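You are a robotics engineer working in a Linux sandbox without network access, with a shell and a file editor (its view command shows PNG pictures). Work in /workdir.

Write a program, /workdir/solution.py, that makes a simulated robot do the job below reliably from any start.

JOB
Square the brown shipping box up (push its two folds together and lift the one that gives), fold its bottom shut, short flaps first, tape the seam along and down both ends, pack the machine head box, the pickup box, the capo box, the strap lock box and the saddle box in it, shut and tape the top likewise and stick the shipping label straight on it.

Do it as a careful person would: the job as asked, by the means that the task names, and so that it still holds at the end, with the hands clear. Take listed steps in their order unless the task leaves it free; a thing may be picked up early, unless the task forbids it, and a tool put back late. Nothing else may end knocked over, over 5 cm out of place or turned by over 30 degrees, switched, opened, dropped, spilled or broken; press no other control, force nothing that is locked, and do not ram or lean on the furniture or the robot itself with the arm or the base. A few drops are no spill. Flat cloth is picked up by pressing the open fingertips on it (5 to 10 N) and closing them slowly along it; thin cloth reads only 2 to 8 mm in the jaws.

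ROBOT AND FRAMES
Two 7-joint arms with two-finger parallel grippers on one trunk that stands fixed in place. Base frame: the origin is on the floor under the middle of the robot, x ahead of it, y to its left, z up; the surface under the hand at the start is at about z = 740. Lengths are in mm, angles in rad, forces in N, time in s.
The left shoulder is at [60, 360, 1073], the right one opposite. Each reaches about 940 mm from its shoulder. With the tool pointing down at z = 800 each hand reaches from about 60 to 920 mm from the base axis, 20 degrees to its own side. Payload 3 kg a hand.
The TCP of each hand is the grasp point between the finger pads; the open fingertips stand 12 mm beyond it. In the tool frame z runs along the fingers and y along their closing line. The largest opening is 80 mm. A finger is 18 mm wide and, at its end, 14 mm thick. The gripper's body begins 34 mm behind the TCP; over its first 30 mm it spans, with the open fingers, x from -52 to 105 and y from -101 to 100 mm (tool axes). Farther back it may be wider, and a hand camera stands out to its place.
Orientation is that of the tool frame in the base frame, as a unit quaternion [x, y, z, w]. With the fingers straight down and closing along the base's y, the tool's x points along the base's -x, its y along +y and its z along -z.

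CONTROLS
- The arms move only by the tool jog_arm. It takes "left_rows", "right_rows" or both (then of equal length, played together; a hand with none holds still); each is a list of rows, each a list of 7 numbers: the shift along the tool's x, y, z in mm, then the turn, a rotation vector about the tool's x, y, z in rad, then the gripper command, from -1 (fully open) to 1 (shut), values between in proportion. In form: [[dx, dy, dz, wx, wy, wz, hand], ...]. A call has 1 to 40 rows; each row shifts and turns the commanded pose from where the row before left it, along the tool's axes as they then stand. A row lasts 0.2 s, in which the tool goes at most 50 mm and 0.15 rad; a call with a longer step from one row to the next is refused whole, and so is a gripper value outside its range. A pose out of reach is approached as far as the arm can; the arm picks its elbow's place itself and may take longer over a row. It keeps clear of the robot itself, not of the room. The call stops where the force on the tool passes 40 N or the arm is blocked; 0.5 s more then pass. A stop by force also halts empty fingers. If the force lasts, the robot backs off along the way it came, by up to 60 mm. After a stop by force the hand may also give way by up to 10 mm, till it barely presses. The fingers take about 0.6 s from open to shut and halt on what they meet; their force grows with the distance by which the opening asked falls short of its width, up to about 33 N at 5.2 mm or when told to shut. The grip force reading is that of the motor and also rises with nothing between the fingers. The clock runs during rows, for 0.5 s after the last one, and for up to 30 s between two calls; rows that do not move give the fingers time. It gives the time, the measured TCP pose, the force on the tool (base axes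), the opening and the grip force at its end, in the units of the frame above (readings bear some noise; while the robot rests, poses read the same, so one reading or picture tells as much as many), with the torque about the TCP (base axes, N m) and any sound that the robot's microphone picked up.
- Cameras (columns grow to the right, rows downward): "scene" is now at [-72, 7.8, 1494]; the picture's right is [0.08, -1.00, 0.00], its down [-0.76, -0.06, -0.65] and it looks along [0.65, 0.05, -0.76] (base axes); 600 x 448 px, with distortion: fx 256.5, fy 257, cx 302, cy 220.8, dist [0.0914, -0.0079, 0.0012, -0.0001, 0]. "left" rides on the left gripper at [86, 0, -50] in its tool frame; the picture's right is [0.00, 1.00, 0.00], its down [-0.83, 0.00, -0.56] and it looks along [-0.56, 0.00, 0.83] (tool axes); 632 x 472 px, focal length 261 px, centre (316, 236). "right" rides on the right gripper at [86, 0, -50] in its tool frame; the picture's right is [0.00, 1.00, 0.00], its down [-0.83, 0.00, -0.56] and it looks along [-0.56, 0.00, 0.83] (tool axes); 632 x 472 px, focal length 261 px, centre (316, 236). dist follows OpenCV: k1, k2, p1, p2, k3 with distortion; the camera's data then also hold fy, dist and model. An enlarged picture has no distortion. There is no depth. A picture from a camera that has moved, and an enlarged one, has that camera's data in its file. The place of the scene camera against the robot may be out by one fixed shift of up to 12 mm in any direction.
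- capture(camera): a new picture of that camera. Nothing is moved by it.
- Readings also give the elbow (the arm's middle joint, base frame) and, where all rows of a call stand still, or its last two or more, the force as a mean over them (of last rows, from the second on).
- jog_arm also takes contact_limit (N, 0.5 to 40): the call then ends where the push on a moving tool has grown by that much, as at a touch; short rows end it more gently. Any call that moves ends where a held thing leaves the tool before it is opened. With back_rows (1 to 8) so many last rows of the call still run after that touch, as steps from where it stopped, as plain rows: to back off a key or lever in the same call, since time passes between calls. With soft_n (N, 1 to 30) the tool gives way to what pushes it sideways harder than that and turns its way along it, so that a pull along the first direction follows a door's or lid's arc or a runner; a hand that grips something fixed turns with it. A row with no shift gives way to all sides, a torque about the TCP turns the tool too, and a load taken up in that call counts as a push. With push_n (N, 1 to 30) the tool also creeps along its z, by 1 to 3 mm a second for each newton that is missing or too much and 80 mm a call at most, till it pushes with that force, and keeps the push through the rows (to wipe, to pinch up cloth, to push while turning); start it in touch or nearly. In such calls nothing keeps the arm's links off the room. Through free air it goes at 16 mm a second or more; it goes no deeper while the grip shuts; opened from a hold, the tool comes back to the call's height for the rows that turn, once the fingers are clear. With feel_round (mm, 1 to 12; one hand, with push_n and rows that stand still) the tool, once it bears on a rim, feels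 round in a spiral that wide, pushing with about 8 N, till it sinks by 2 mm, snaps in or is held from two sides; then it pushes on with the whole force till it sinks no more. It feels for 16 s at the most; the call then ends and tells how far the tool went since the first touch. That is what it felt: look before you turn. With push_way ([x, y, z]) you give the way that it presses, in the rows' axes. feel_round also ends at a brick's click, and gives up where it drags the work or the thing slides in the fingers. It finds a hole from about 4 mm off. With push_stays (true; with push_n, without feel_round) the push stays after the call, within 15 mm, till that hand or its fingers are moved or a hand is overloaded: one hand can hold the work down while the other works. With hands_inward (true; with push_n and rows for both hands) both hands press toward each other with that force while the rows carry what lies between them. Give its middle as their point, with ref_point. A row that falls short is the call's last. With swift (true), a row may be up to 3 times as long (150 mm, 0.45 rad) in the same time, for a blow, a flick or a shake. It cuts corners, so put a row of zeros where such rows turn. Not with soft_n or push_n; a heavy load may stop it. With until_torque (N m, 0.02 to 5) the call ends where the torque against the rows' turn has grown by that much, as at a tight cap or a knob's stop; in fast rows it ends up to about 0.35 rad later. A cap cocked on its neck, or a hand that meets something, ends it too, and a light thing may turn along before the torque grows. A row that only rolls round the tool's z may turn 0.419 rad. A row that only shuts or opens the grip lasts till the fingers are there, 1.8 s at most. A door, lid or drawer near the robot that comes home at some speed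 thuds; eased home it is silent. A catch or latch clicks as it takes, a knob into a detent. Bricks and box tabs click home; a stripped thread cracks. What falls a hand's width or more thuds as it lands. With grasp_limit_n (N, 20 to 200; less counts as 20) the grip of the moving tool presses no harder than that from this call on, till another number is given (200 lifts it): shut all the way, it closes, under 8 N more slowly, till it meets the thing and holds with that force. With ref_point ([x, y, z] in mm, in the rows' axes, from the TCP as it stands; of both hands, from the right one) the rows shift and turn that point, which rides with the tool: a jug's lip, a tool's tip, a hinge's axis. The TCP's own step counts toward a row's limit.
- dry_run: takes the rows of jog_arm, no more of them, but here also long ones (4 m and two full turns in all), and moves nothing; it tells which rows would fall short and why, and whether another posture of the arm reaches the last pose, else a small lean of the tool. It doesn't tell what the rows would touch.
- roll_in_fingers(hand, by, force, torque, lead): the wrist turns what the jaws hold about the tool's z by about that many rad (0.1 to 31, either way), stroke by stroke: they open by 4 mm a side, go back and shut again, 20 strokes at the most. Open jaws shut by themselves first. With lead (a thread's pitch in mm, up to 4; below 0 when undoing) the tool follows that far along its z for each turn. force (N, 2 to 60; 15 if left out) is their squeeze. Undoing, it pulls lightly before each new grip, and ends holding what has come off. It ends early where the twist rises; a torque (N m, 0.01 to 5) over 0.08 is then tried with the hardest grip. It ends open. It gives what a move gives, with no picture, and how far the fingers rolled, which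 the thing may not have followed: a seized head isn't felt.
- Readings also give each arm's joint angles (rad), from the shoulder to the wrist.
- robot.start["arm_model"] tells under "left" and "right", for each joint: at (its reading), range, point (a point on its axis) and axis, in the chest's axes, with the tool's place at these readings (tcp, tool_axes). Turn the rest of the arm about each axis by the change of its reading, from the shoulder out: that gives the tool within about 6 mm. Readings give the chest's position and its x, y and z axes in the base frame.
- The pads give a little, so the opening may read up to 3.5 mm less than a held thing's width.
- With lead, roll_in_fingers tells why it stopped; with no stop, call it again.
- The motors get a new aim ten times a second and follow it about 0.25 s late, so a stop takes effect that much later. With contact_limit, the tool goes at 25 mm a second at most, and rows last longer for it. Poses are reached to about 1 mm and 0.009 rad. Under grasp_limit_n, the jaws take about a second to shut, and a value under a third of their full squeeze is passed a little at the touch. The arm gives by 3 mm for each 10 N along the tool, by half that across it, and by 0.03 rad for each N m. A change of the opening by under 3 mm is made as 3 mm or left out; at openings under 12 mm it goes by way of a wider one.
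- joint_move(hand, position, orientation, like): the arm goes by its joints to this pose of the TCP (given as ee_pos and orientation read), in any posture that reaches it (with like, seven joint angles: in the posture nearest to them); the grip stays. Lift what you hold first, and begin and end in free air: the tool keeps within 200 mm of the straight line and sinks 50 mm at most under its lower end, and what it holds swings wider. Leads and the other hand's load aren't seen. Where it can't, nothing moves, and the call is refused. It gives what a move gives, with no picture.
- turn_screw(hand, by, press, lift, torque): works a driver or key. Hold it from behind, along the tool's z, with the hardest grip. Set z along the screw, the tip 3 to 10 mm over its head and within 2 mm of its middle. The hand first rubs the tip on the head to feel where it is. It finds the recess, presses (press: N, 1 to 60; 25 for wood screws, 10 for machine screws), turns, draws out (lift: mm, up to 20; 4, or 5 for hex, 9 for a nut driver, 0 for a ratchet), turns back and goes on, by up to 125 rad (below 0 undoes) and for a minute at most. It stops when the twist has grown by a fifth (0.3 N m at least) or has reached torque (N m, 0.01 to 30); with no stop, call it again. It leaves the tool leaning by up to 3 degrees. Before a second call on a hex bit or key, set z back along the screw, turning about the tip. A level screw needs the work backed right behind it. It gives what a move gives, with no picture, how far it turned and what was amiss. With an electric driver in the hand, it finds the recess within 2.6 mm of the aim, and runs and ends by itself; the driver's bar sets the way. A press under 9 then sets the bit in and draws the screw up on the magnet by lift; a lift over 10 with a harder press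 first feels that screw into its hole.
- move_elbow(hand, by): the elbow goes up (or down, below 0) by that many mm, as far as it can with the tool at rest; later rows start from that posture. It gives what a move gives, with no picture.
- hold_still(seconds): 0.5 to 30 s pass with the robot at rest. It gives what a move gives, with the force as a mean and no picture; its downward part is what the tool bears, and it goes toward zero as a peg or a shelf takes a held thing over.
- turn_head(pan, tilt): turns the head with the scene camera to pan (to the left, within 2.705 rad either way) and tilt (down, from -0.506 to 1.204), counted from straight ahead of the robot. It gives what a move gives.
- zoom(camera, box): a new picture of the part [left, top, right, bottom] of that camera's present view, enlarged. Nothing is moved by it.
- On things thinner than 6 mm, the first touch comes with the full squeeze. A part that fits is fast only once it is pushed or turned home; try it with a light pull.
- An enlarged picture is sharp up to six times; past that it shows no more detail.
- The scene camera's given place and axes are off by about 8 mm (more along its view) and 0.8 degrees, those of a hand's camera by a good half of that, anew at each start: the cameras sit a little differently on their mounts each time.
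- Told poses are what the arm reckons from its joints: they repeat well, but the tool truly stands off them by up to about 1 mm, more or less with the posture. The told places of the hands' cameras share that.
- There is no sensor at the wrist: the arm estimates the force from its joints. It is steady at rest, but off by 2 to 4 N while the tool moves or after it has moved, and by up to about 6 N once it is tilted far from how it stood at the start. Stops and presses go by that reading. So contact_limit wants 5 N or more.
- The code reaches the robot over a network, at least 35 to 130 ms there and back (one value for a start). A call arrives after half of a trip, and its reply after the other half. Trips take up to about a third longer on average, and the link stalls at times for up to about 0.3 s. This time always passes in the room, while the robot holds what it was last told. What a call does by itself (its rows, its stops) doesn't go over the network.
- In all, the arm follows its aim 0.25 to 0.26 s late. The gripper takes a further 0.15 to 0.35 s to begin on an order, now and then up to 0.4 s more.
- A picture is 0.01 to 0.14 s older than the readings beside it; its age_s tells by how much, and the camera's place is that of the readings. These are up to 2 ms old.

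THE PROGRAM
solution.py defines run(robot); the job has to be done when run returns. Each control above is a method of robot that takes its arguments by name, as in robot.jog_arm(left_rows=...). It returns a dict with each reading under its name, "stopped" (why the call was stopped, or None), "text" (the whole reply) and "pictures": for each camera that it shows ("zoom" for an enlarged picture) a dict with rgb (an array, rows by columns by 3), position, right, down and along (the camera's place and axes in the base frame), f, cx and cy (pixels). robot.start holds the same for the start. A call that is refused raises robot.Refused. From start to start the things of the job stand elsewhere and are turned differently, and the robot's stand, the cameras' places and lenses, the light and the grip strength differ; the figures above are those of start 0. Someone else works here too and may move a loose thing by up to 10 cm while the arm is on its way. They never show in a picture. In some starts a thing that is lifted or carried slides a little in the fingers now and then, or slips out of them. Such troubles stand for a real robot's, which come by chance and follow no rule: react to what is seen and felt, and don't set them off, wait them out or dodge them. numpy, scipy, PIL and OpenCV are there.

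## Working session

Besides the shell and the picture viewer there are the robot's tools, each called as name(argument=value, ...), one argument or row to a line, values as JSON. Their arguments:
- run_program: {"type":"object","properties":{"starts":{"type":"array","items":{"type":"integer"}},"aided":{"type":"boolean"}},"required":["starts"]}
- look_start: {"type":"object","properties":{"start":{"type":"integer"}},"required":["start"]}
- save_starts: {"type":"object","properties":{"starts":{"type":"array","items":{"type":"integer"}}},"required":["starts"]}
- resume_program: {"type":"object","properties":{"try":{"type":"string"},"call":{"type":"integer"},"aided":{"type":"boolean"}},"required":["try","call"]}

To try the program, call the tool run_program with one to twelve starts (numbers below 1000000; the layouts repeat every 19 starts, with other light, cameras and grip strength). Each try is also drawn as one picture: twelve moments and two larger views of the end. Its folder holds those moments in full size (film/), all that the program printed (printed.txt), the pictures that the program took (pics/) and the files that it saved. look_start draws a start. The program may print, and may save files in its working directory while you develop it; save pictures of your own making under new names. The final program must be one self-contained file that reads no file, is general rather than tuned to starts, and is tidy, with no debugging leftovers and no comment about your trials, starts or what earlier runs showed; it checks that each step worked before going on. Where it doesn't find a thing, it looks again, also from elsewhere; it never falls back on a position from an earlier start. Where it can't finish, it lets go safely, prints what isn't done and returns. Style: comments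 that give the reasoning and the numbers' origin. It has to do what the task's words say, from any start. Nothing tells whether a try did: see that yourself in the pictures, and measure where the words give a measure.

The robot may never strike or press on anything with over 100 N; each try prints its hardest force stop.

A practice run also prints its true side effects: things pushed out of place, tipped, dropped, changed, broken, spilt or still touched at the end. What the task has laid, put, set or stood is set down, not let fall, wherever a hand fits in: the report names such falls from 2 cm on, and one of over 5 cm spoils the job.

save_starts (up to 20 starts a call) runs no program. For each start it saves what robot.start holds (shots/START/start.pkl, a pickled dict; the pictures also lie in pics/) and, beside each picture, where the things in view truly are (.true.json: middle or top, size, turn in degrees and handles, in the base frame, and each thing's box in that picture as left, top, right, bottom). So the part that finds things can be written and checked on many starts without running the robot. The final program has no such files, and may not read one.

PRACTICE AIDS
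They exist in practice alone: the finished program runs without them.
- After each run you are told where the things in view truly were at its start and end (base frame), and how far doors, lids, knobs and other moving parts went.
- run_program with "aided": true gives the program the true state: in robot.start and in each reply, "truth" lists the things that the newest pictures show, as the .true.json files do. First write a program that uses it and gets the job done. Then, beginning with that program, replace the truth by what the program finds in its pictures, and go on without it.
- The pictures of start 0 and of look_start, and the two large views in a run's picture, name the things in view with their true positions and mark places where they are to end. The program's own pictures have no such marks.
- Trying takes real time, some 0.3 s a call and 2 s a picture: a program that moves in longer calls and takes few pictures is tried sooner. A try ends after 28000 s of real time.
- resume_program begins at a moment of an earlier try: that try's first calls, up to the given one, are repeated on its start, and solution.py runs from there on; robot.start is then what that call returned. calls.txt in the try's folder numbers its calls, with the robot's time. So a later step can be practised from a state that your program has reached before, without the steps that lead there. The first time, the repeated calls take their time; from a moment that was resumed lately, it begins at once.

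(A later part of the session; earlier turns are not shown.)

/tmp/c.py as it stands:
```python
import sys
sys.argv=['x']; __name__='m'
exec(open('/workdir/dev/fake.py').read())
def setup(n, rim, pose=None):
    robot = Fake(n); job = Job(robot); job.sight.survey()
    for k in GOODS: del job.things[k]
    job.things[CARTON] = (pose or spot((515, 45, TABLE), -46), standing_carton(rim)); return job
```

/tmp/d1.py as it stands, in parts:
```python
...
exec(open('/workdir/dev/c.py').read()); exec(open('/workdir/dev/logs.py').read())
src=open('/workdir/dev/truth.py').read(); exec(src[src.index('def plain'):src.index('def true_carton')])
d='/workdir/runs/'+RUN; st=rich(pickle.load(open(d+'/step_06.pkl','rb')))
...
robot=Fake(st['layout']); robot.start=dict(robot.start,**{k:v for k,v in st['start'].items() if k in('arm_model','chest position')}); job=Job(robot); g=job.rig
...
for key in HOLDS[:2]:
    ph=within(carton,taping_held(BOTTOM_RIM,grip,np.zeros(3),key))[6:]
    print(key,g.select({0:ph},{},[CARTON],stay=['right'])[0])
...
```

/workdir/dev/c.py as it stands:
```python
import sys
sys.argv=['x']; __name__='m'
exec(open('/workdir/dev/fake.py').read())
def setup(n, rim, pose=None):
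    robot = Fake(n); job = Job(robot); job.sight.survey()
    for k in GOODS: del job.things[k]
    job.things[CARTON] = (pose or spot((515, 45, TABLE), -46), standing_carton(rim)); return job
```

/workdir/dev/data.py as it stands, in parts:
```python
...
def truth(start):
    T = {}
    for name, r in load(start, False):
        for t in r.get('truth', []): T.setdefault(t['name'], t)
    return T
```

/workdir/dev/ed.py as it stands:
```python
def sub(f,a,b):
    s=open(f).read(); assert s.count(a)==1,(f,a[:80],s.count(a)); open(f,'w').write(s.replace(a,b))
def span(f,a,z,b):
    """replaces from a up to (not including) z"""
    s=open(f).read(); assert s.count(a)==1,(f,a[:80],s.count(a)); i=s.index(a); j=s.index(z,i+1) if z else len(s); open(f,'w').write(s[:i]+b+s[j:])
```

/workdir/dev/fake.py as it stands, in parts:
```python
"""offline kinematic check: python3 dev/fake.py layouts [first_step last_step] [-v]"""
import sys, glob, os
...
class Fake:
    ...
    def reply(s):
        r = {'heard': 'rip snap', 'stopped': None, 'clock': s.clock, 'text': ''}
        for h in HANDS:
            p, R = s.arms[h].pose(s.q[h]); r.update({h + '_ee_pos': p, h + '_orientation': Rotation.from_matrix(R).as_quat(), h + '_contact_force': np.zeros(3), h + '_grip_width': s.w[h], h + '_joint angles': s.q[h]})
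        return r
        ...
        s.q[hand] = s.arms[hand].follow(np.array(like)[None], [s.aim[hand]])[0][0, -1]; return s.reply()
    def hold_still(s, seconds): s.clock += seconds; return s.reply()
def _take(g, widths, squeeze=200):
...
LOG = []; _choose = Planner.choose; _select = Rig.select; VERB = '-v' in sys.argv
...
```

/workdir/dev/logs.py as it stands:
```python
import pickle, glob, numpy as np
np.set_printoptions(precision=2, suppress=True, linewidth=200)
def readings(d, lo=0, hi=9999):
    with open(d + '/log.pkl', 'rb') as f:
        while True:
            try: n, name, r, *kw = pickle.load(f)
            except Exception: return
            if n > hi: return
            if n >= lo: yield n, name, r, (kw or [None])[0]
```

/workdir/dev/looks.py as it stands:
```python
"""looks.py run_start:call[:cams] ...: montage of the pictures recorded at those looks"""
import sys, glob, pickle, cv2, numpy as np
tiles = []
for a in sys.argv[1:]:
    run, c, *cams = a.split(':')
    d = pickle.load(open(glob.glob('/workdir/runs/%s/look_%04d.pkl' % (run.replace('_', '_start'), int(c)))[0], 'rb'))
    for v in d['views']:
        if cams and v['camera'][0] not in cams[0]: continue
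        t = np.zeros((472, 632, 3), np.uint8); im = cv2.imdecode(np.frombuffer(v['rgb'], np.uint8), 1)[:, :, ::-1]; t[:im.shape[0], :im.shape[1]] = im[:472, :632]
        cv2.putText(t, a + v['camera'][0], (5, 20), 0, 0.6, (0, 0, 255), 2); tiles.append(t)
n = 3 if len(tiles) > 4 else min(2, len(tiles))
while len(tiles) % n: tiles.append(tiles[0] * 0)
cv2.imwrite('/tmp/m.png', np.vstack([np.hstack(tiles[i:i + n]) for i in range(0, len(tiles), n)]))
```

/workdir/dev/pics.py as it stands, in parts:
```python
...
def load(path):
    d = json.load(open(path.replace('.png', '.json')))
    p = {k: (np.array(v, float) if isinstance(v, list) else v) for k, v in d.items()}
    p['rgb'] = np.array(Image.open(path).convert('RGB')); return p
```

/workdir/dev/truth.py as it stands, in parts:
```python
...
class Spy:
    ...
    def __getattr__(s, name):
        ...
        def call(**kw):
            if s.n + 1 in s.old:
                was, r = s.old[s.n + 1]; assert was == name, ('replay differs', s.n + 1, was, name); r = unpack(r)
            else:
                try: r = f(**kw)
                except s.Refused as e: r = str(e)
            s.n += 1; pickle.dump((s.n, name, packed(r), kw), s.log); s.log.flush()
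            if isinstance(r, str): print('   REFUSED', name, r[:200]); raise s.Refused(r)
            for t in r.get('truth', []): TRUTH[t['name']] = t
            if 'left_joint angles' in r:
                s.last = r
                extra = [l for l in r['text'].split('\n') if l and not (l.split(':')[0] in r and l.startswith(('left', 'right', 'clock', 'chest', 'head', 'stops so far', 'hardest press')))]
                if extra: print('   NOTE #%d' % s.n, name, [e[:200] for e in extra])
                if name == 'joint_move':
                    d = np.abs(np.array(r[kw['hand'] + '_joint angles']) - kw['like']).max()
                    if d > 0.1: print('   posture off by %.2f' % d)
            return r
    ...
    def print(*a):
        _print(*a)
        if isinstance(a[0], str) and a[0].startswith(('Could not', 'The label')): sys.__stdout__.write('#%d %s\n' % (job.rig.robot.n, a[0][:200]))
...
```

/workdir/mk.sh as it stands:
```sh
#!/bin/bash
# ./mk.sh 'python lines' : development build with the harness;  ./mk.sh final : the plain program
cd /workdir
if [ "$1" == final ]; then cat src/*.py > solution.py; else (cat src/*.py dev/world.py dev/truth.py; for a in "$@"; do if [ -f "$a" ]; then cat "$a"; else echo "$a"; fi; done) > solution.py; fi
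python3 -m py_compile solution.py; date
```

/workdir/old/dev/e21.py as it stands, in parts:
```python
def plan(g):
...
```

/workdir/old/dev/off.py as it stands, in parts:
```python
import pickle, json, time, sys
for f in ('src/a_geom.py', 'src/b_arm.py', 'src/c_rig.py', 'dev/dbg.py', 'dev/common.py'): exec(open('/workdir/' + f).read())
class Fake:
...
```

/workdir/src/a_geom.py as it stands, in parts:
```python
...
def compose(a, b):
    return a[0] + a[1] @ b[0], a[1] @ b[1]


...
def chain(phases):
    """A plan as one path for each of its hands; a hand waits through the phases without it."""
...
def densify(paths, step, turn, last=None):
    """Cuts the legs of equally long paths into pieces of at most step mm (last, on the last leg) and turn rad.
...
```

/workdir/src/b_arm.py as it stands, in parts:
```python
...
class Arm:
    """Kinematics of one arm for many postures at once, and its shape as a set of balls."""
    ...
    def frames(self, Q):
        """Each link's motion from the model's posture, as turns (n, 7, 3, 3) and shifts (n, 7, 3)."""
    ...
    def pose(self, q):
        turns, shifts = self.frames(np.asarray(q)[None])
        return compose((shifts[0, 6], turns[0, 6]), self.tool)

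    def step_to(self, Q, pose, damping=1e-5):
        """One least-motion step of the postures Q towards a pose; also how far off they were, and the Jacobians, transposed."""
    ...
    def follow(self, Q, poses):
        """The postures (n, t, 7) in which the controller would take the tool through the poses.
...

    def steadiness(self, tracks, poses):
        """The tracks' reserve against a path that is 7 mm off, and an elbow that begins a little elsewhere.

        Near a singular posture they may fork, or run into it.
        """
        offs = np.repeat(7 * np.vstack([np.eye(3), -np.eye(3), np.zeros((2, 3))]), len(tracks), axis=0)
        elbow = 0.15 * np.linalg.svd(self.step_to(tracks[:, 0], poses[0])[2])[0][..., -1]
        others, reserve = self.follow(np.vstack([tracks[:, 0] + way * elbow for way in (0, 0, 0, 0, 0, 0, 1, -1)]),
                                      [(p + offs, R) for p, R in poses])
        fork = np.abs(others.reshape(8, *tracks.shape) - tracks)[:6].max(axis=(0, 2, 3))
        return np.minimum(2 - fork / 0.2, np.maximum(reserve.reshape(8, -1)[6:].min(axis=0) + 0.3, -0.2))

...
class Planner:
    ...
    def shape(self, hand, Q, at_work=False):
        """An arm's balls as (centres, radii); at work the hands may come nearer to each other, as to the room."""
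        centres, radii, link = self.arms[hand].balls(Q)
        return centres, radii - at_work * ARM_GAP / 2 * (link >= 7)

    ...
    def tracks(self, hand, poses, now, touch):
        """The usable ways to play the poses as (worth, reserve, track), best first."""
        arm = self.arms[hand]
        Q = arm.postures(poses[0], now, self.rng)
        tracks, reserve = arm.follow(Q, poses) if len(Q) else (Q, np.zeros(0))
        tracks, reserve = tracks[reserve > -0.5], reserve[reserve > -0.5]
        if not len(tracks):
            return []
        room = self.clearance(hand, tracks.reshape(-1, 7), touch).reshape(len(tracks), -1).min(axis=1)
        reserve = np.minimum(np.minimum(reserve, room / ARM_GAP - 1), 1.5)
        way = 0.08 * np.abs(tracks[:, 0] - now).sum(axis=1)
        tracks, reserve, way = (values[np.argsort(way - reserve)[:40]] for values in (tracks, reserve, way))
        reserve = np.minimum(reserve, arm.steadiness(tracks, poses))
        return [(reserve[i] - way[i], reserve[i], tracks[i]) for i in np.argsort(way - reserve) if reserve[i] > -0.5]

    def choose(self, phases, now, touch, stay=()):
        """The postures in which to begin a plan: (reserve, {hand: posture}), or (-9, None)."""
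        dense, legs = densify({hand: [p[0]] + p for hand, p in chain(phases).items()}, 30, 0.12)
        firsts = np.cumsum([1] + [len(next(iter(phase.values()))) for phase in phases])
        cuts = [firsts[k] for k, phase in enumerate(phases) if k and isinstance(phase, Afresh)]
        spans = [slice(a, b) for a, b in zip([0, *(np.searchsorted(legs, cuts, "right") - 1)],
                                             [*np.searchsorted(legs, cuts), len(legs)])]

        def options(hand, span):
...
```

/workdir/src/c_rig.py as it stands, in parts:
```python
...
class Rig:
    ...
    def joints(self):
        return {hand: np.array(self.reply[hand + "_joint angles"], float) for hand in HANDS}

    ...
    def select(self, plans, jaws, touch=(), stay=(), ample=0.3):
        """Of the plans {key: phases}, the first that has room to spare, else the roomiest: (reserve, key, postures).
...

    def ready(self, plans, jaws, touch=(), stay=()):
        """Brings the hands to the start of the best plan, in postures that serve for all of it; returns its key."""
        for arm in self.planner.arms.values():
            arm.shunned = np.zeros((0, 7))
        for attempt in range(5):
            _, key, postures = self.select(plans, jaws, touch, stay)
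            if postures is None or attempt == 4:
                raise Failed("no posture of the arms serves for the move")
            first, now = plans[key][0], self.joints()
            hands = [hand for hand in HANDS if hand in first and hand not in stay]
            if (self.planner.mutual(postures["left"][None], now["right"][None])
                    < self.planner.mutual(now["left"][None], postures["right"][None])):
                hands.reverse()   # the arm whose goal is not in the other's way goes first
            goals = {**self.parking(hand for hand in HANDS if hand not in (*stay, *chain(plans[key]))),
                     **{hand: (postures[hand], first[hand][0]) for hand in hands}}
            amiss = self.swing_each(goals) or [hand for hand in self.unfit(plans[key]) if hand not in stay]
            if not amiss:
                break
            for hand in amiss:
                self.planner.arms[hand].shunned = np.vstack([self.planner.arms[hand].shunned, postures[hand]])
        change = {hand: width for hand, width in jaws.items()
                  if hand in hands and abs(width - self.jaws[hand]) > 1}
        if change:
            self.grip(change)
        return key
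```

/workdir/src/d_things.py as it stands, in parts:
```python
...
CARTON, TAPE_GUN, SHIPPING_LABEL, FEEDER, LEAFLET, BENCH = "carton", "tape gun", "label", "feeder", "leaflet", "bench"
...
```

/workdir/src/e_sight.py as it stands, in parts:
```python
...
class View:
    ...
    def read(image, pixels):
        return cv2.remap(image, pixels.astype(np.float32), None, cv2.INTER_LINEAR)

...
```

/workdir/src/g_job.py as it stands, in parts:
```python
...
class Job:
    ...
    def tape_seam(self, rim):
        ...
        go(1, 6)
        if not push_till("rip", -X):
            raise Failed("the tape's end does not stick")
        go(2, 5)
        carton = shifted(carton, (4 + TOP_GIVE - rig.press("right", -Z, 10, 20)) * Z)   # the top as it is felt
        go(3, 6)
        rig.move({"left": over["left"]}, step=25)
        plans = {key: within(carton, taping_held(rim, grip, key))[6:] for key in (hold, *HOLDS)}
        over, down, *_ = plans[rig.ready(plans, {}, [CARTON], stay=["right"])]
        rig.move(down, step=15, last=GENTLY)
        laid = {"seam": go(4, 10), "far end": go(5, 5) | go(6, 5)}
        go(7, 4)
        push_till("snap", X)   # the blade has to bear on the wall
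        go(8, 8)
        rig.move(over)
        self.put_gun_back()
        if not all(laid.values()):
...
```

```bash
cd /workdir && cat /tmp/f1.txt; cat > /tmp/d7.py <<'E'
import sys; RUN,first,call=sys.argv[1],int(sys.argv[2]),int(sys.argv[3])
exec(open('/workdir/dev/c.py').read()); exec(open('/workdir/dev/logs.py').read())
d='/workdir/runs/'+RUN; st=pickle.load(open(d+'/step_06.pkl','rb'))
arm=Arm(st['start']['arm_model']['right'],np.array(st['start']['chest position'])); q=None
for n,name,r,kw in readings(d,first,call):
    if isinstance(r,str) or 'right_joint angles' not in r: continue
    real=np.array(r['right_joint angles'])
    if name=='joint_move':
        if kw['hand']=='right': q=real; aim=arm.pose(q); print(n,'JM like',np.array(kw['like']),'got',real)
        continue
    if q is None or 'right_rows' not in kw: continue
    poses=[]
    for row in kw['right_rows']: aim=compose(aim,(np.array(row[:3]),Rotation.from_rotvec(row[3:6]).as_matrix())); poses.append(aim)
    q=arm.follow(q[None],poses)[0][0,-1]; print(n,len(poses),'model',q,'real',real,r['right_elbow'])
E
python3 /tmp/d7.py 086_start58 200 229
```

```text
201 JM like [-0.88 -0.03  1.05  2.47 -2.15 -0.3  -0.12] got [-0.79 -0.04  0.94  2.51 -2.04 -0.3  -0.25]
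203 JM like [-0.8   0.14  0.99  2.34 -2.12 -0.31  0.12] got [-0.75  0.11  0.92  2.38 -1.99 -0.33 -0.01]
204 JM like [-0.82  0.32  1.04  2.18 -2.21 -0.33  0.5 ] got [-0.81  0.31  1.04  2.18 -2.21 -0.33  0.49]
205 JM like [-0.7   1.02  1.03  1.6  -2.35 -0.4   1.74] got [-0.68  0.99  0.97  1.62 -2.2  -0.42  1.61]
213 14 model [-0.67  0.98  0.96  1.61 -2.2  -0.43  1.61] real [-0.67  0.99  0.97  1.62 -2.19 -0.42  1.61] [328.8, -487.2, 1208.2]
214 4 model [-0.74  1.02  1.08  1.74 -2.2  -0.31  1.55] real [-0.74  1.01  1.07  1.75 -2.18 -0.32  1.55] [322.0, -499.9, 1207.8]
215 2 model [-0.75  1.02  1.09  1.75 -2.2  -0.3   1.55] real [-0.73  1.01  1.07  1.74 -2.17 -0.32  1.55] [322.8, -499.9, 1208.2]
216 2 model [-0.75  1.03  1.1   1.75 -2.2  -0.29  1.55] real [-0.74  1.01  1.07  1.75 -2.17 -0.31  1.54] [322.0, -501.0, 1207.0]
217 2 model [-0.76  1.03  1.1   1.76 -2.2  -0.29  1.55] real [-0.74  1.01  1.08  1.76 -2.17 -0.3   1.54] [321.8, -502.2, 1207.0]
218 2 model [-0.76  1.03  1.11  1.76 -2.2  -0.28  1.54] real [-0.75  1.02  1.09  1.76 -2.18 -0.29  1.53] [321.1, -503.0, 1205.9]
219 2 model [-0.76  1.03  1.11  1.77 -2.21 -0.28  1.54] real [-0.75  1.02  1.1   1.77 -2.18 -0.29  1.53] [321.1, -503.9, 1207.0]
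220 2 model [-0.76  1.04  1.12  1.77 -2.21 -0.27  1.54] real [-0.76  1.02  1.1   1.77 -2.18 -0.28  1.52] [320.0, -504.9, 1205.9]
221 2 model [-0.77  1.04  1.12  1.78 -2.21 -0.26  1.54] real [-0.76  1.03  1.11  1.78 -2.18 -0.27  1.52] [320.0, -507.0, 1205.1]
222 40 model [-0.94  0.63  1.5   2.04 -2.33  0.07  1.59] real [-0.95  0.64  1.5   2.05 -2.29  0.07  1.56] [239.0, -467.9, 1324.0]
223 1 model [-0.95  0.62  1.51  2.05 -2.33  0.08  1.6 ] real [-0.95  0.63  1.51  2.06 -2.3   0.09  1.56] [238.1, -466.9, 1324.9]
224 2 model [-0.94  0.62  1.51  2.05 -2.34  0.09  1.6 ] real [-0.95  0.64  1.51  2.06 -2.3   0.09  1.56] [238.9, -469.0, 1322.9]
225 2 model [-0.94  0.63  1.51  2.06 -2.35  0.1   1.6 ] real [-0.95  0.65  1.51  2.06 -2.31  0.1   1.56] [241.1, -470.9, 1320.9]
226 2 model [-0.94  0.65  1.51  2.06 -2.36  0.1   1.6 ] real [-0.94  0.66  1.51  2.06 -2.32  0.1   1.56] [241.8, -471.1, 1320.0]
227 2 model [-0.94  0.65  1.51  2.06 -2.36  0.11  1.6 ] real [-0.95  0.66  1.51  2.06 -2.32  0.11  1.56] [242.0, -472.1, 1320.1]
228 8 model [-0.93  0.63  1.58  2.13 -2.36  0.19  1.65] real [-0.95  0.64  1.59  2.13 -2.3   0.2   1.59] [237.0, -464.8, 1327.0]
```

```bash
cd /workdir && cat /tmp/f1.txt; PYTHONPATH=dev python3 - <<'E'
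from ed import *
B='src/b_arm.py'; C='src/c_rig.py'; F='src/f_moves.py'; G='src/g_job.py'
sub(B,'''    def steadiness(self''','''    def elbow_way(self, Q, pose):
        """The joints' motion that swings the elbow and leaves the tool at its pose."""
        return np.linalg.svd(self.step_to(Q, pose)[2])[0][..., -1]

    def steadiness(self''')
sub(B,"0.15 * np.linalg.svd(self.step_to(tracks[:, 0], poses[0])[2])[0][..., -1]","0.15 * self.elbow_way(tracks[:, 0], poses[0])")
sub(C,'''    def ready(self''','''    def set_elbow(self, hand, phases):
        """Raises or lowers an elbow, with the tool at rest, if the arm then has more to spare in a plan."""
        arm, now = self.planner.arms[hand], self.joints()[hand][None]
        poses = densify({hand: [self.aim[hand]] * 2 + chain(phases)[hand]}, 30, 0.12)[0][hand]
        tracks, reserve = arm.follow(now + np.outer([0, -0.2, 0.2, -0.4, 0.4], arm.elbow_way(now, poses[0])), poses)
        if best := np.argmax(np.minimum(reserve, 0.6)):
            turns, shifts = arm.frames(tracks[[0, best], 0])
            was, goal = (turns[:, 2] @ arm.points[3] + shifts[:, 2])[:, 2]
            self.reply = self.robot.move_elbow(hand=hand, by=float(goal - was))

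    def ready(self''')
sub(G,'''        over, down, *_ = plans[rig.ready(plans''','''        rig.set_elbow("right", plans[hold])
        over, down, *_ = plans[rig.ready(plans''')
sub('dev/fake.py',"    def hold_still","""    def move_elbow(s, hand, by):
        arm = s.arms[hand]; z = lambda Q: (arm.frames(Q)[0][:, 2] @ arm.points[3] + arm.frames(Q)[1][:, 2])[:, 2]; q = s.q[hand][None]
        Q = arm.follow(q + np.outer(np.arange(-.5, .5, .05), arm.elbow_way(q, s.aim[hand])), [s.aim[hand]])[0][:, 0]; s.q[hand] = Q[np.abs(z(Q) - z(q) - by).argmin()]; LOG.append('E%d' % by); return s.reply()
    def hold_still""")
sub('dev/truth.py',"                if name == 'joint_move':","                if name == 'move_elbow': print('   elbow #%d' % s.n, kw, r[kw['hand'] + '_joint angles'], r[kw['hand'] + '_elbow'], r[kw['hand'] + '_contact_force'])\n                if name == 'joint_move':")
E
sed -i 's/np.zeros(3),key/key/' /tmp/d1.py; cat >> /tmp/d1.py <<'E'
robot.q=g.joints(); robot.aim=dict(g.aim); g.set_elbow('right',ph); print(LOG,g.joints()['right'],arm.follow(g.joints()['right'][None],poses)[1], g.select({0:ph},{},[CARTON],stay=['right'])[0])
E
python3 /tmp/d1.py 087_start65 229 210 | tail -1; python3 /tmp/d1.py 086_start58 229 210 | tail -1; cat /tmp/f1.txt
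```

```text
     mutual -92 ph3 links 2 4 at [ 192.  122. 1261.]
     mutual -99 ph2 links 2 5 at [ 171.   68. 1184.]Traceback (most recent call last):
  File "/tmp/d1.py", line 20, in <module>
    for q,p in list(zip(T[0],poses))[::3]: print('  ',q,'%.3f'%np.sqrt(np.linalg.eigvalsh(arm.step_to(q[None],p)[2])[0,0]),'cl %.0f'%g.planner.clearance('right',q[None],[CARTON])[0])
                                                                       ~~~~~~~~~~~~~~~~~~^^^^^^^^^^^^^^^^^^^^^^^^^^^
    _assert_stacked_square(a)
    ~~~~~~~~~~~~~~~~~~~~~~^^^
    raise LinAlgError('Last 2 dimensions of the array must be square')
numpy.linalg.LinAlgError: Last 2 dimensions of the array must be square
Traceback (most recent call last):
  File "/tmp/d1.py", line 20, in <module>
    for q,p in list(zip(T[0],poses))[::3]: print('  ',q,'%.3f'%np.sqrt(np.linalg.eigvalsh(arm.step_to(q[None],p)[2])[0,0]),'cl %.0f'%g.planner.clearance('right',q[None],[CARTON])[0])
                                                                       ~~~~~~~~~~~~~~~~~~^^^^^^^^^^^^^^^^^^^^^^^^^^^
numpy.linalg.LinAlgError: Last 2 dimensions of the array must be square
```

```bash
cd /workdir && sed -i '/eigvalsh/d' /tmp/d1.py; python3 /tmp/d1.py 087_start65 229 210 | tail -1; python3 /tmp/d1.py 086_start58 229 210 | tail -1; cat /tmp/f1.txt; pgrep -fa fake.py; sed -n 80,100p dev/fake.py
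```

```text
['E14'] [ 2.16 -0.58 -1.58  2.11 -2.4   0.15  1.74] [0.64] 0.6388627731706549
['E-42'] [-0.95  0.86  1.64  2.18 -2.2   0.35  1.34] [1.14] 0.638862423745411
22918 timeout 500 python3 dev/fake.py 8,11
    for n in (range(19) if args[0] == 'all' else eval('[%s]' % args[0])):
        t0 = time.time(); robot = Fake(n); job = Job(robot); out = []
        for i, (what, method, *a) in enumerate(job.steps()):
            if len(args) > 1 and i > int(args[1]): break
            LOG.clear()
            try: method(*a)
            except Failed as e: out.append('[%d %s FAILED %s]' % (i, ' '.join(LOG), e)); break
            if LOG: out.append('[%d %s]' % (i, ' '.join(LOG)))
        print('L%d' % n, ' '.join(out), 'clock %.0f cpu %.0f' % (robot.clock, time.time() - t0), [x for x in PROF.most_common(3) if x[1] > 15] or '', flush=True); PROF.clear()
```

```bash
cd /workdir && PYTHONPATH=dev python3 - <<'E'
from ed import *
C='src/c_rig.py'
sub(C,"""        if best := np.argmax(np.minimum(reserve, 0.6)):
            turns, shifts = arm.frames(tracks[[0, best], 0])""","""        if reserve[0] < min(0.5, reserve.max() - 0.2):
            turns, shifts = arm.frames(tracks[[0, reserve.argmax()], 0])""")
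E
python3 /tmp/d1.py 087_start65 229 210 | tail -1; sleep 100; cat /tmp/f1.txt
```

```text
['E14'] [ 2.16 -0.58 -1.58  2.11 -2.4   0.15  1.74] [0.64] 0.6388627731706549
L8 [1 W(515,45,-46)n7:-0.0 W(515,45,-46)n1:0.2 W(515,45,-46)n3:0.1 W(515,45,-46)n1:0.2 <gun [-26. -28.] 0>] [6 0.3#0] [7 0.1#0] [9 0.3#5] [10 1.4#16 <pick l -> 600,420> -0.0#2] [11 -0.2#5] [12 0.8#56 <stra l -> 520,380>] [16 -0.2#3] clock 777 cpu 193 [('make_room>work_place>reserve_at', 88)]
```

```bash
cd /workdir && pkill -f fake.py; PYTHONPATH=dev python3 - <<'E'
from ed import *
B='src/b_arm.py'
sub(B,'''"""The tracks' reserve against a path that is 7 mm off, and an elbow that begins a little elsewhere.

        Near a singular posture they may fork, or run into it.
        """''','''"""The tracks' reserves if the path is 7 mm off, and if a joint move leaves the elbow a little elsewhere.

        Near a singular posture they may fork, or run into it.
        """''')
sub(B,"return np.minimum(2 - fork / 0.2, np.maximum(reserve.reshape(8, -1)[6:].min(axis=0) + 0.3, -0.2))","return 2 - fork / 0.2, reserve.reshape(8, -1)[6:].min(axis=0)")
span(B,"        reserve = np.minimum(reserve, arm.steadiness","    def choose",'''        off_path, off_elbow = arm.steadiness(tracks, poses)
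        reserve = np.minimum(reserve, off_path)
        worth = reserve - way - np.clip(reserve - off_elbow, 0, 1) / 2
        return [(worth[i], reserve[i], tracks[i]) for i in np.argsort(-worth) if reserve[i] > -0.5]

''')
E
grep -n "== step 6" runs/086_start65/trace.txt; ./mk.sh 'FROM=((86,65),6)' 'UNTIL=6'; timeout 500 python3 dev/fake.py 6 7
```

```text
83:== step 6 at call 160, clock 264, real 739: tape its bottom
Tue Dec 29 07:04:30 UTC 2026
L6 [1 W(515,45,-46)n1:0.5 W(515,45,-46)n1:0.5] clock 270 cpu 41 
```

resume_program(
  try="runs/086_start65",
  call=160,
  aided=true,
)

```text
start 65: the program ran to its end; ended at 553 s after 142 calls; force stops 0; side effects: none; picture: runs/088_start65/film.png
truly, at the start (base frame, mm): brown shipping box middle [435.0, 171.0, 742.0], turned -90.0 degrees; machine head box middle [410.0, 380.0, 759.0], turned -86.0 degrees; brown shipping box inside top [390.0, 171.0, 829.0], turned -90.0 degrees; pickup box middle [304.0, 435.0, 758.0], turned 163.0 degrees; capo box middle [490.0, 375.0, 754.0], turned -92.0 degrees; strap lock box middle [706.0, 172.0, 755.0], turned -102.0 degrees; saddle box middle [669.0, 288.0, 752.0], turned 158.0 degrees; shipping label middle [580.0, -380.0, 815.0], turned -90.0 degrees; brown shipping box back top flap middle [529.0, -1.0, 752.0], turned to 0.0 degrees (shut 90.0, open 0.0); brown shipping box back wall middle [435.0, -1.0, 752.0], turned to 178.0 degrees (shut 90.0, open 0.0); brown shipping box front top flap middle [529.0, 171.0, 742.0], turned to 0.0 degrees (shut 90.0, open 0.0); brown shipping box left bottom flap middle [345.0, 200.0, 749.0], turned to 0.0 degrees (shut 90.0, open 0.0); brown shipping box left wall middle [435.0, 200.0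, 749.0], turned to 2.0 degrees (shut 90.0, open 0.0); brown shipping box left top flap middle [525.0, 200.0, 749.0], turned to 0.0 degrees (shut 90.0, open 0.0); shipping box leaflet middle [869.0, 130.0, 873.0], turned -90.0 degrees; brown shipping box front bottom flap middle [341.0, 171.0, 742.0], turned to 0.0 degrees (shut 90.0, open 0.0)
truly, at the end (base frame, mm): brown shipping box middle [454.0, -19.0, 877.0], turned -46.0 degrees; machine head box middle [410.0, 380.0, 759.0], turned -86.0 degrees; brown shipping box inside top [517.0, 43.0, 922.0], turned -46.0 degrees; pickup box middle [304.0, 435.0, 758.0], turned 163.0 degrees; capo box middle [490.0, 375.0, 754.0], turned -92.0 degrees; strap lock box middle [706.0, 172.0, 755.0], turned -102.0 degrees; saddle box middle [669.0, 288.0, 752.0], turned 158.0 degrees; shipping label middle [580.0, -380.0, 815.0], turned -90.0 degrees; red tape gun middle [429.0, -240.0, 769.0], turned 2.0 degrees; brown shipping box front top flap middle [455.0, -18.0, 783.0], turned to 1.0 degrees (shut 90.0, open 0.0); label feeder middle [606.0, -380.0, 777.0], turned -90.0 degrees; brown shipping box front bottom flap middle [486.0, 12.0, 928.0], turned to 90.2 degrees (shut 90.0, open 0.0); brown shipping box right wall middle [599.0, -41.0, 877.0], turned to 89.8 degrees (shut 90.0, open 0.0); brown shipping box right bottom flap middle [569.0, -10.0, 924.0], turned to 90.0 degrees (shut 90.0, open 0.0); brown shipping box right top flap middle [599.0, -41.0, 787.0], turned to 0.5 degrees (shut 90.0, open 0.0); brown shipping box left bottom flap middle [466.0, 95.0, 924.0], turned to 90.0 degrees (shut 90.0, open 0.0)
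truly, parts that move: brown shipping box back top flap turns from 90 (shut) to 0 (open) degrees: 0 at the start, 0 to 1.9 on the way, 1.9 at the end; brown shipping box back wall turns from 90 (shut) to 0 (open) degrees: 178 at the start, 90.2 to 178 on the way, 90.2 at the end; brown shipping box front top flap turns from 90 (shut) to 0 (open) degrees: 0 at the start, 0 to 1 on the way, 1 at the end; brown shipping box left bottom flap turns from 90 (shut) to 0 (open) degrees: 0 at the start, 0 to 90 on the way, 90 at the end; brown shipping box left wall turns from 90 (shut) to 0 (open) degrees: 2 at the start, 2 to 89.8 on the way, 89.8 at the end; brown shipping box left top flap turns from 90 (shut) to 0 (open) degrees: 0 at the start, -0.5 to 0 on the way, -0.5 at the end; brown shipping box front bottom flap turns from 90 (shut) to 0 (open) degrees: 0 at the start, 0 to 90.3 on the way, 90.2 at the end; brown shipping box right bottom flap turns from 90 (shut) to 0 (open) degrees: 87.2 at the start, 87.2 to 90 on the way, 90 at the end
#230 Could not tape its bottom: no tape came off along the far end.
```

```bash
cd /workdir; grep -v "REFUSED\|posture off" runs/088_start65/trace.txt | cut -c1-185 | head -120
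```

```text
resumed at clock 264.0 saved 263.6
== step 6 at call 160, clock 264, real 0: tape its bottom
   plan () 0.2
   280 #175 key = self.ready({key: within(befo r F[ 0.6  0.  -1.1] d[ 0.4  0.5 -0.6] T-0.23 w50.4
   look #178 tape gun slr share 0.88 of 1833 moved [-0.8 -1.6] -0.1  ERR [-1.5 -0.4] -0.1  2s
   283 #179 move(chain([over, near]))          r F[ 1.8 -1.  -1.6] d[ 0.4 -0.1  0.1] T-0.09 w50.4
   285 #180 move(down, contact_limit=12)       r F[-1.1 -0.2  4.5] d[-1.4  0.4  1.2] T0.16 w50.4
   286 #181 if not take({"right": HANDLE_WIDTH r F[-1.8 -1.3  7.8] d[-0.6  0.6  0.7] T0.29 w22.1
   289 #182 move(lift, step=20)                r F[ 0.1  0.5 -5.3] d[-1.1 -0.3 -0.3] T-0.14 w22.1
   plan (0, 40) 0.5
   plan (40, 40) 0.2
   look #195 carton sl share 0.73 of 1543 moved [-0.7 -0.7] -0.3  ERR [ 1.2 -0.7] -0.1 BOX [453.0, -18.0, 877.0] y-46.0 t90 bbf:41.9 fbf:41.8 lbf:87.2 lw:89.4 rbf:87.2 rw:89.4 4s
   held #198 tape gun shift [-0.9 -0.   1.9] turn [ 0.  -0.5 -0. ] ERR [-1.   0.2 -0.1]
   325 #199 move(chain([over, down]), step=12, l F[-0.1  1.5 21.4] d[0.7 0.7 8. ] T-0.07 w78.1 | r F[ 2.8 -1.8 -5.7] d[-0.1  0.3 -0.6] T0.19 w22.1
   NOTE #200 jog_arm ['heard: rip']
   327 #200 go(1, 6)                           l F[-1.   1.9 21.9] d[0.6 0.6 8. ] T-0.06 w78.1 | r F[ 4.6 -4.  -5.6] d[ 1.9 -1.7  0.7] T-0.55 w22.7
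   336 #201 go(2, 5)                           l F[-0.8  1.2 21.6] d[0.5 0.6 8. ] T-0.05 w78.1 | r F[ 1.6 -1.2 -7.9] d[ 0.   0.  -0.7] T0.03 w22.1
   337 #202 carton = shifted(carton, (4 + TOP_ l F[-1.1  1.2 21.8] d[0.5 0.6 8. ] T-0.05 w78.1 | r F[ 1.3 -0.4 -7.3] d[ 0.2  0.3 -0.3] T0.12 w22.1
   338 #203 carton = shifted(carton, (4 + TOP_ l F[-0.7  1.1 21.8] d[0.5 0.6 8. ] T-0.06 w78.1 | r F[ 1.4  0.3 -4.1] d[0.  0.  0.1] T0.08 w22.1
   NOTE #204 jog_arm ['heard: snap, rip']
   339 #204 carton = shifted(carton, (4 + TOP_ l F[-0.9  1.3 21.4] d[0.5 0.5 8. ] T-0.05 w78.1 | r F[1.3 0.6 2.6] d[ 0.1 -0.2  2.5] T0.26 w22.1
   NOTE #205 jog_arm ['heard: rip']
   341 #205 go(3, 6)                           l F[-0.9  0.9 21.4] d[0.5 0.5 8. ] T-0.06 w78.1 | r F[ 1.9 -0.5  1.8] d[ 0.2 -0.5  2.5] T0.08 w22.1
   342 #206 move({"left": over["left"]}, step= l F[-0.2  1.4  0.4] d[-0.7  0.1  0.7] T-0.13 w80.1
   elbow #207 {'hand': 'right', 'by': -44.45199351431506} [-0.995, 0.855, 1.634, 2.182, -2.239, 0.335, 1.367] [256.9, -512.0, 1284.0] [2.8, -1.1, 2.1]
   plan (40, 40) 0.4
   NOTE #208 joint_move ['heard: rip']
   354 #211 move(down, step=15, last=GENTLY)   l F[-7.1  1.6 11. ] d[0.6 0.9 6.7] T-0.36 w79.8
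   NOTE #212 jog_arm ['heard: rip, rip, rip, rip']
   360 #212 laid = {"seam": go(4, 10), "far en l F[-6.6  2.5 11.2] d[1.1 1.4 6.7] T-0.37 w79.8 | r F[ 1.4 -1.2 -1.4] d[ 0.1 -0.4  0.5] T-0.19 w22.1
   367 #213 laid = {"seam": go(4, 10), "far en l F[-4.5  0.5 10.2] d[1.3 1.2 6.7] T-0.28 w79.8 | r F[-0.9  2.5 -6.4] d[-1.7  0.8 -0.4] T0.53 w22.1
   369 #214 laid = {"seam": go(4, 10), "far en l F[-4.1 -0.1 10.1] d[1.4 1.1 6.7] T-0.29 w79.8 | r F[-1.9  3.6 -5.8] d[-1.7  0.8  0.2] T0.43 w23.0
   375 #215 go(7, 4)                           l F[-4.5  0.6 10.4] d[1.5 1.2 6.7] T-0.30 w79.8 | r F[ 1.1  1.1 -8.3] d[-0.1  0.2  0.3] T-0.05 w23.2
   376 #216 push_till("snap", X)   # the blade l F[-4.2  0.4 10.2] d[1.5 1.2 6.7] T-0.28 w79.8 | r F[ 0.2  1.  -7.1] d[ 0.8 -0.5 -0.3] T0.13 w23.2
   NOTE #217 jog_arm ['heard: snap']
   377 #217 push_till("snap", X)   # the blade l F[-4.2  0.2 10.2] d[1.5 1.2 6.7] T-0.28 w79.8 | r F[ 0.1  1.4 -6.7] d[-1.   0.1  0.3] T0.33 w23.2
   379 #218 go(8, 8)                           l F[-4.   0.2 10.2] d[1.5 1.2 6.7] T-0.27 w79.8 | r F[ 2.2  0.1 -6.8] d[ 0.2 -0.6 -0.4] T0.07 w23.2
   380 #219 move(over)                         l F[-1.2  0.4 -1. ] d[0.3 1.1 0.5] T-0.18 w80.1 | r F[ 2.2 -0.4 -7.2] d[ 0.5 -0.6 -0.3] T-0.04 w23.2
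   plan 0 0.2
   398 #227 move(near, step=25)                r F[ 2.   0.  -5.4] d[-0.5  0.2 -0.1] T0.03 w22.1
   399 #228 move(down, step=8)                 r F[ 0.9  0.6 -4.3] d[-0.5 -0.4  0.2] T-0.11 w22.1
   401 #229 grip({"right": 50})                r F[2.3 0.4 2.1] d[0.1 0.5 0.9] T0.00 w50.1
   403 #230 move(away, step=25)                r F[-0.6 -0.6 -2.1] d[-0.3 -0.2 -0.3] T-0.27 w50.1
Could not tape its bottom: no tape came off along the far end.
   plan () 0.2
   look #247 tape gun slr share 0.88 of 1820 moved [-0.4 -1.6] -0.1  ERR [-1.5 -1. ] 0.1  3s
   436 #248 move(chain([over, near]))          r F[ 0.4 -0.4 -1.1] d[ 0.6 -0.4 -0.2] T-0.13 w50.1
   438 #249 move(down, contact_limit=12)       r F[-0.9 -0.9  5.4] d[-0.9  0.5  1.5] T0.16 w50.1
   440 #250 if not take({"right": HANDLE_WIDTH r F[-0.4 -0.8  5.3] d[-0.9  0.   0.7] T0.11 w22.1
   442 #251 move(lift, step=20)                r F[-0.7  0.7 -6.2] d[-0.7 -1.  -0.4] T-0.15 w22.1
   plan (0, 55) 0.5
   look #261 carton sl share 0.85 of 1276 moved [0.1 1.2] 0.2  ERR [ 2.  -0.5] -0.3 BOX [455.0, -18.0, 877.0] y-46.0 t90 bbf:90.2 fbf:90.2 lbf:90 lw:89.8 rbf:90 rw:89.8 2s
   held #264 tape gun shift [-1.2  0.   1.6] turn [-0.  -0.5  0. ] ERR [-1.3 -0.2 -0. ]
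   468 #265 move(chain([over, down]), step=12, l F[-0.9 -1.4 23.1] d[1.2 0.2 7.9] T0.13 w79.8 | r F[ 1.6  0.3 -7.7] d[ 0.3 -0.2 -0.1] T-0.02 w22.1
   NOTE #266 jog_arm ['heard: rip']
   471 #266 go(1, 6)                           l F[-1.3 -1.  23.2] d[1.4 0.3 7.9] T0.13 w79.8 | r F[ 4.5 -4.1 -4.5] d[ 2.  -2.5 -0.4] T-0.49 w22.7
   479 #267 go(2, 5)                           l F[-0.6 -1.1 22.7] d[1.4 0.4 7.9] T0.11 w79.8 | r F[ 1.2 -0.5 -6.8] d[-0.2  0.6 -0.2] T0.07 w22.1
   480 #268 carton = shifted(carton, (4 + TOP_ l F[-0.3 -1.1 22.8] d[1.4 0.4 7.9] T0.11 w79.8 | r F[ 1.3  0.2 -6.5] d[-0.2  0.4 -0.2] T0.06 w22.1
   481 #269 carton = shifted(carton, (4 + TOP_ l F[-0.9 -1.  22.8] d[1.4 0.4 7.9] T0.13 w79.8 | r F[ 2.1 -0.3 -4.7] d[ 0.8 -0.7 -0.2] T0.13 w22.1
   NOTE #270 jog_arm ['heard: snap, rip']
   482 #270 carton = shifted(carton, (4 + TOP_ l F[-0.1 -1.1 22.7] d[1.4 0.4 7.9] T0.11 w79.8 | r F[ 2.8 -0.2  2.3] d[ 0.5 -0.7  2.7] T0.15 w22.1
   483 #271 carton = shifted(carton, (4 + TOP_ l F[-0.1 -1.3 22.6] d[1.4 0.3 7.9] T0.12 w79.8 | r F[ 3.7 -0.6  7.5] d[0.1 0.2 4.1] T0.06 w22.1
   NOTE #272 jog_arm ['heard: rip']
   486 #272 go(3, 6)                           l F[ 0.4 -1.2 22.4] d[1.4 0.3 7.9] T0.11 w79.8 | r F[ 2.4 -1.8  3.7] d[ 0.2 -0.3  4.2] T0.21 w22.1
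   NOTE #273 jog_arm ['heard: rip']
   487 #273 move({"left": over["left"]}, step= l F[-0.5  1.3 -0.2] d[-0.9 -0.3  0.5] T-0.13 w80.1 | r F[ 2.8 -0.8  4.3] d[ 0.1 -0.5  4.1] T0.24 w22.1
   plan (0, 55) 0.8
   497 #277 move(down, step=15, last=GENTLY)   l F[-3.7 -0.4 16.3] d[1.2 0.6 8.5] T0.08 w80.1
   NOTE #278 jog_arm ['heard: rip, rip, rip, rip']
   503 #278 laid = {"seam": go(4, 10), "far en l F[-4.3  0.1 16.4] d[1.7 0.2 8.5] T0.04 w80.1 | r F[ 1.2 -1.6 -1.3] d[-0.7 -0.3  0.6] T-0.36 w22.4
   510 #279 laid = {"seam": go(4, 10), "far en l F[-3.   1.2 19.1] d[1.6 0.2 8.6] T-0.00 w80.1 | r F[-1.9  4.  -7. ] d[-1.4  0.7  0.1] T0.38 w22.1
   NOTE #280 jog_arm ['heard: snap, rip']
   512 #280 laid = {"seam": go(4, 10), "far en l F[-2.9  0.7 17.8] d[1.5 0.3 8.6] T-0.01 w80.1 | r F[ 0.3  1.2 -6.4] d[-1.9  1.2 -0. ] T0.43 w23.0
   517 #281 go(7, 4)                           l F[-2.7  1.  18.3] d[1.6 0.3 8.6] T-0.03 w80.1 | r F[ 1.6 -0.1 -7.6] d[-0.7  0.1 -0.4] T0.02 w23.2
   518 #282 push_till("snap", X)   # the blade l F[-2.8  1.  18.4] d[1.6 0.3 8.6] T-0.01 w80.1 | r F[ 0.9 -0.4 -7.7] d[-0.5  0.5  0.3] T-0.11 w23.2
   519 #283 push_till("snap", X)   # the blade l F[-2.8  0.9 18.4] d[1.6 0.3 8.6] T-0.02 w80.1 | r F[ 0.6 -1.  -6.6] d[-0.4  0.9 -0.1] T0.15 w23.2
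   NOTE #284 jog_arm ['heard: snap']
   520 #284 push_till("snap", X)   # the blade l F[-2.8  1.  18.3] d[1.5 0.3 8.6] T-0.02 w80.1 | r F[-2.   2.  -5.1] d[-1.2  1.2  0.7] T0.43 w23.2
   522 #285 go(8, 8)                           l F[-3.1  0.3 17.6] d[1.6 0.2 8.6] T0.00 w80.1 | r F[ 2.6 -0.2 -6.2] d[-0.2  0.2 -0.6] T0.11 w23.2
   524 #286 move(over)                         l F[-3.8  0.  -1.5] d[ 0.6 -0.4  0.5] T-0.13 w80.1 | r F[ 2.   0.2 -6.5] d[ 0.2  0.1 -0.4] T0.10 w23.2
   plan 0 0.2
   547 #296 move(near, step=25)                r F[ 0.6 -1.8 -5.3] d[-0.7 -0.2  0. ] T0.10 w22.1
   548 #297 move(down, step=8)                 r F[ 0.5  0.6 -4. ] d[0.  0.1 0.2] T0.02 w22.1
   550 #298 grip({"right": 50})                r F[1.7 0.8 2.3] d[ 0.2 -0.1  1.1] T-0.09 w50.1
   552 #299 move(away, step=25)                r F[ 2.  -0.7 -3.1] d[-0.7  0.   1.1] T-0.05 w50.1
   look #301 carton sl share 0.89 of 2482 moved [ 3.3 -0.6] -0.0 [90.8 90.6] ERR [-2.1 -1.3] -0.3 BOX [454.0, -19.0, 877.0] y-46.0 t90 fbf:90.2 lbf:90 rbf:90 rw:89.8 2s
      peek #302 end BOX [454.0, -19.0, 877.0] y-46.0 t90 fbf:90.2 lbf:90 rbf:90 rw:89.8
```

```bash
cd /workdir && python3 dev/ends.py 088_65:261:b 088_65:301:b && cp /tmp/m.png /tmp/m1.png && python3 dev/looks.py 088_65:261 088_65:301 && python3 - <<'E'
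import cv2,numpy as np
a=cv2.imread('/tmp/m1.png'); b=cv2.imread('/tmp/m.png'); w=max(a.shape[1],b.shape[1])
cv2.imwrite('/tmp/m.png',np.vstack([np.pad(x,((0,0),(0,w-x.shape[1]),(0,0))) for x in (a,b)]))
E
```

```text
(no output)
```

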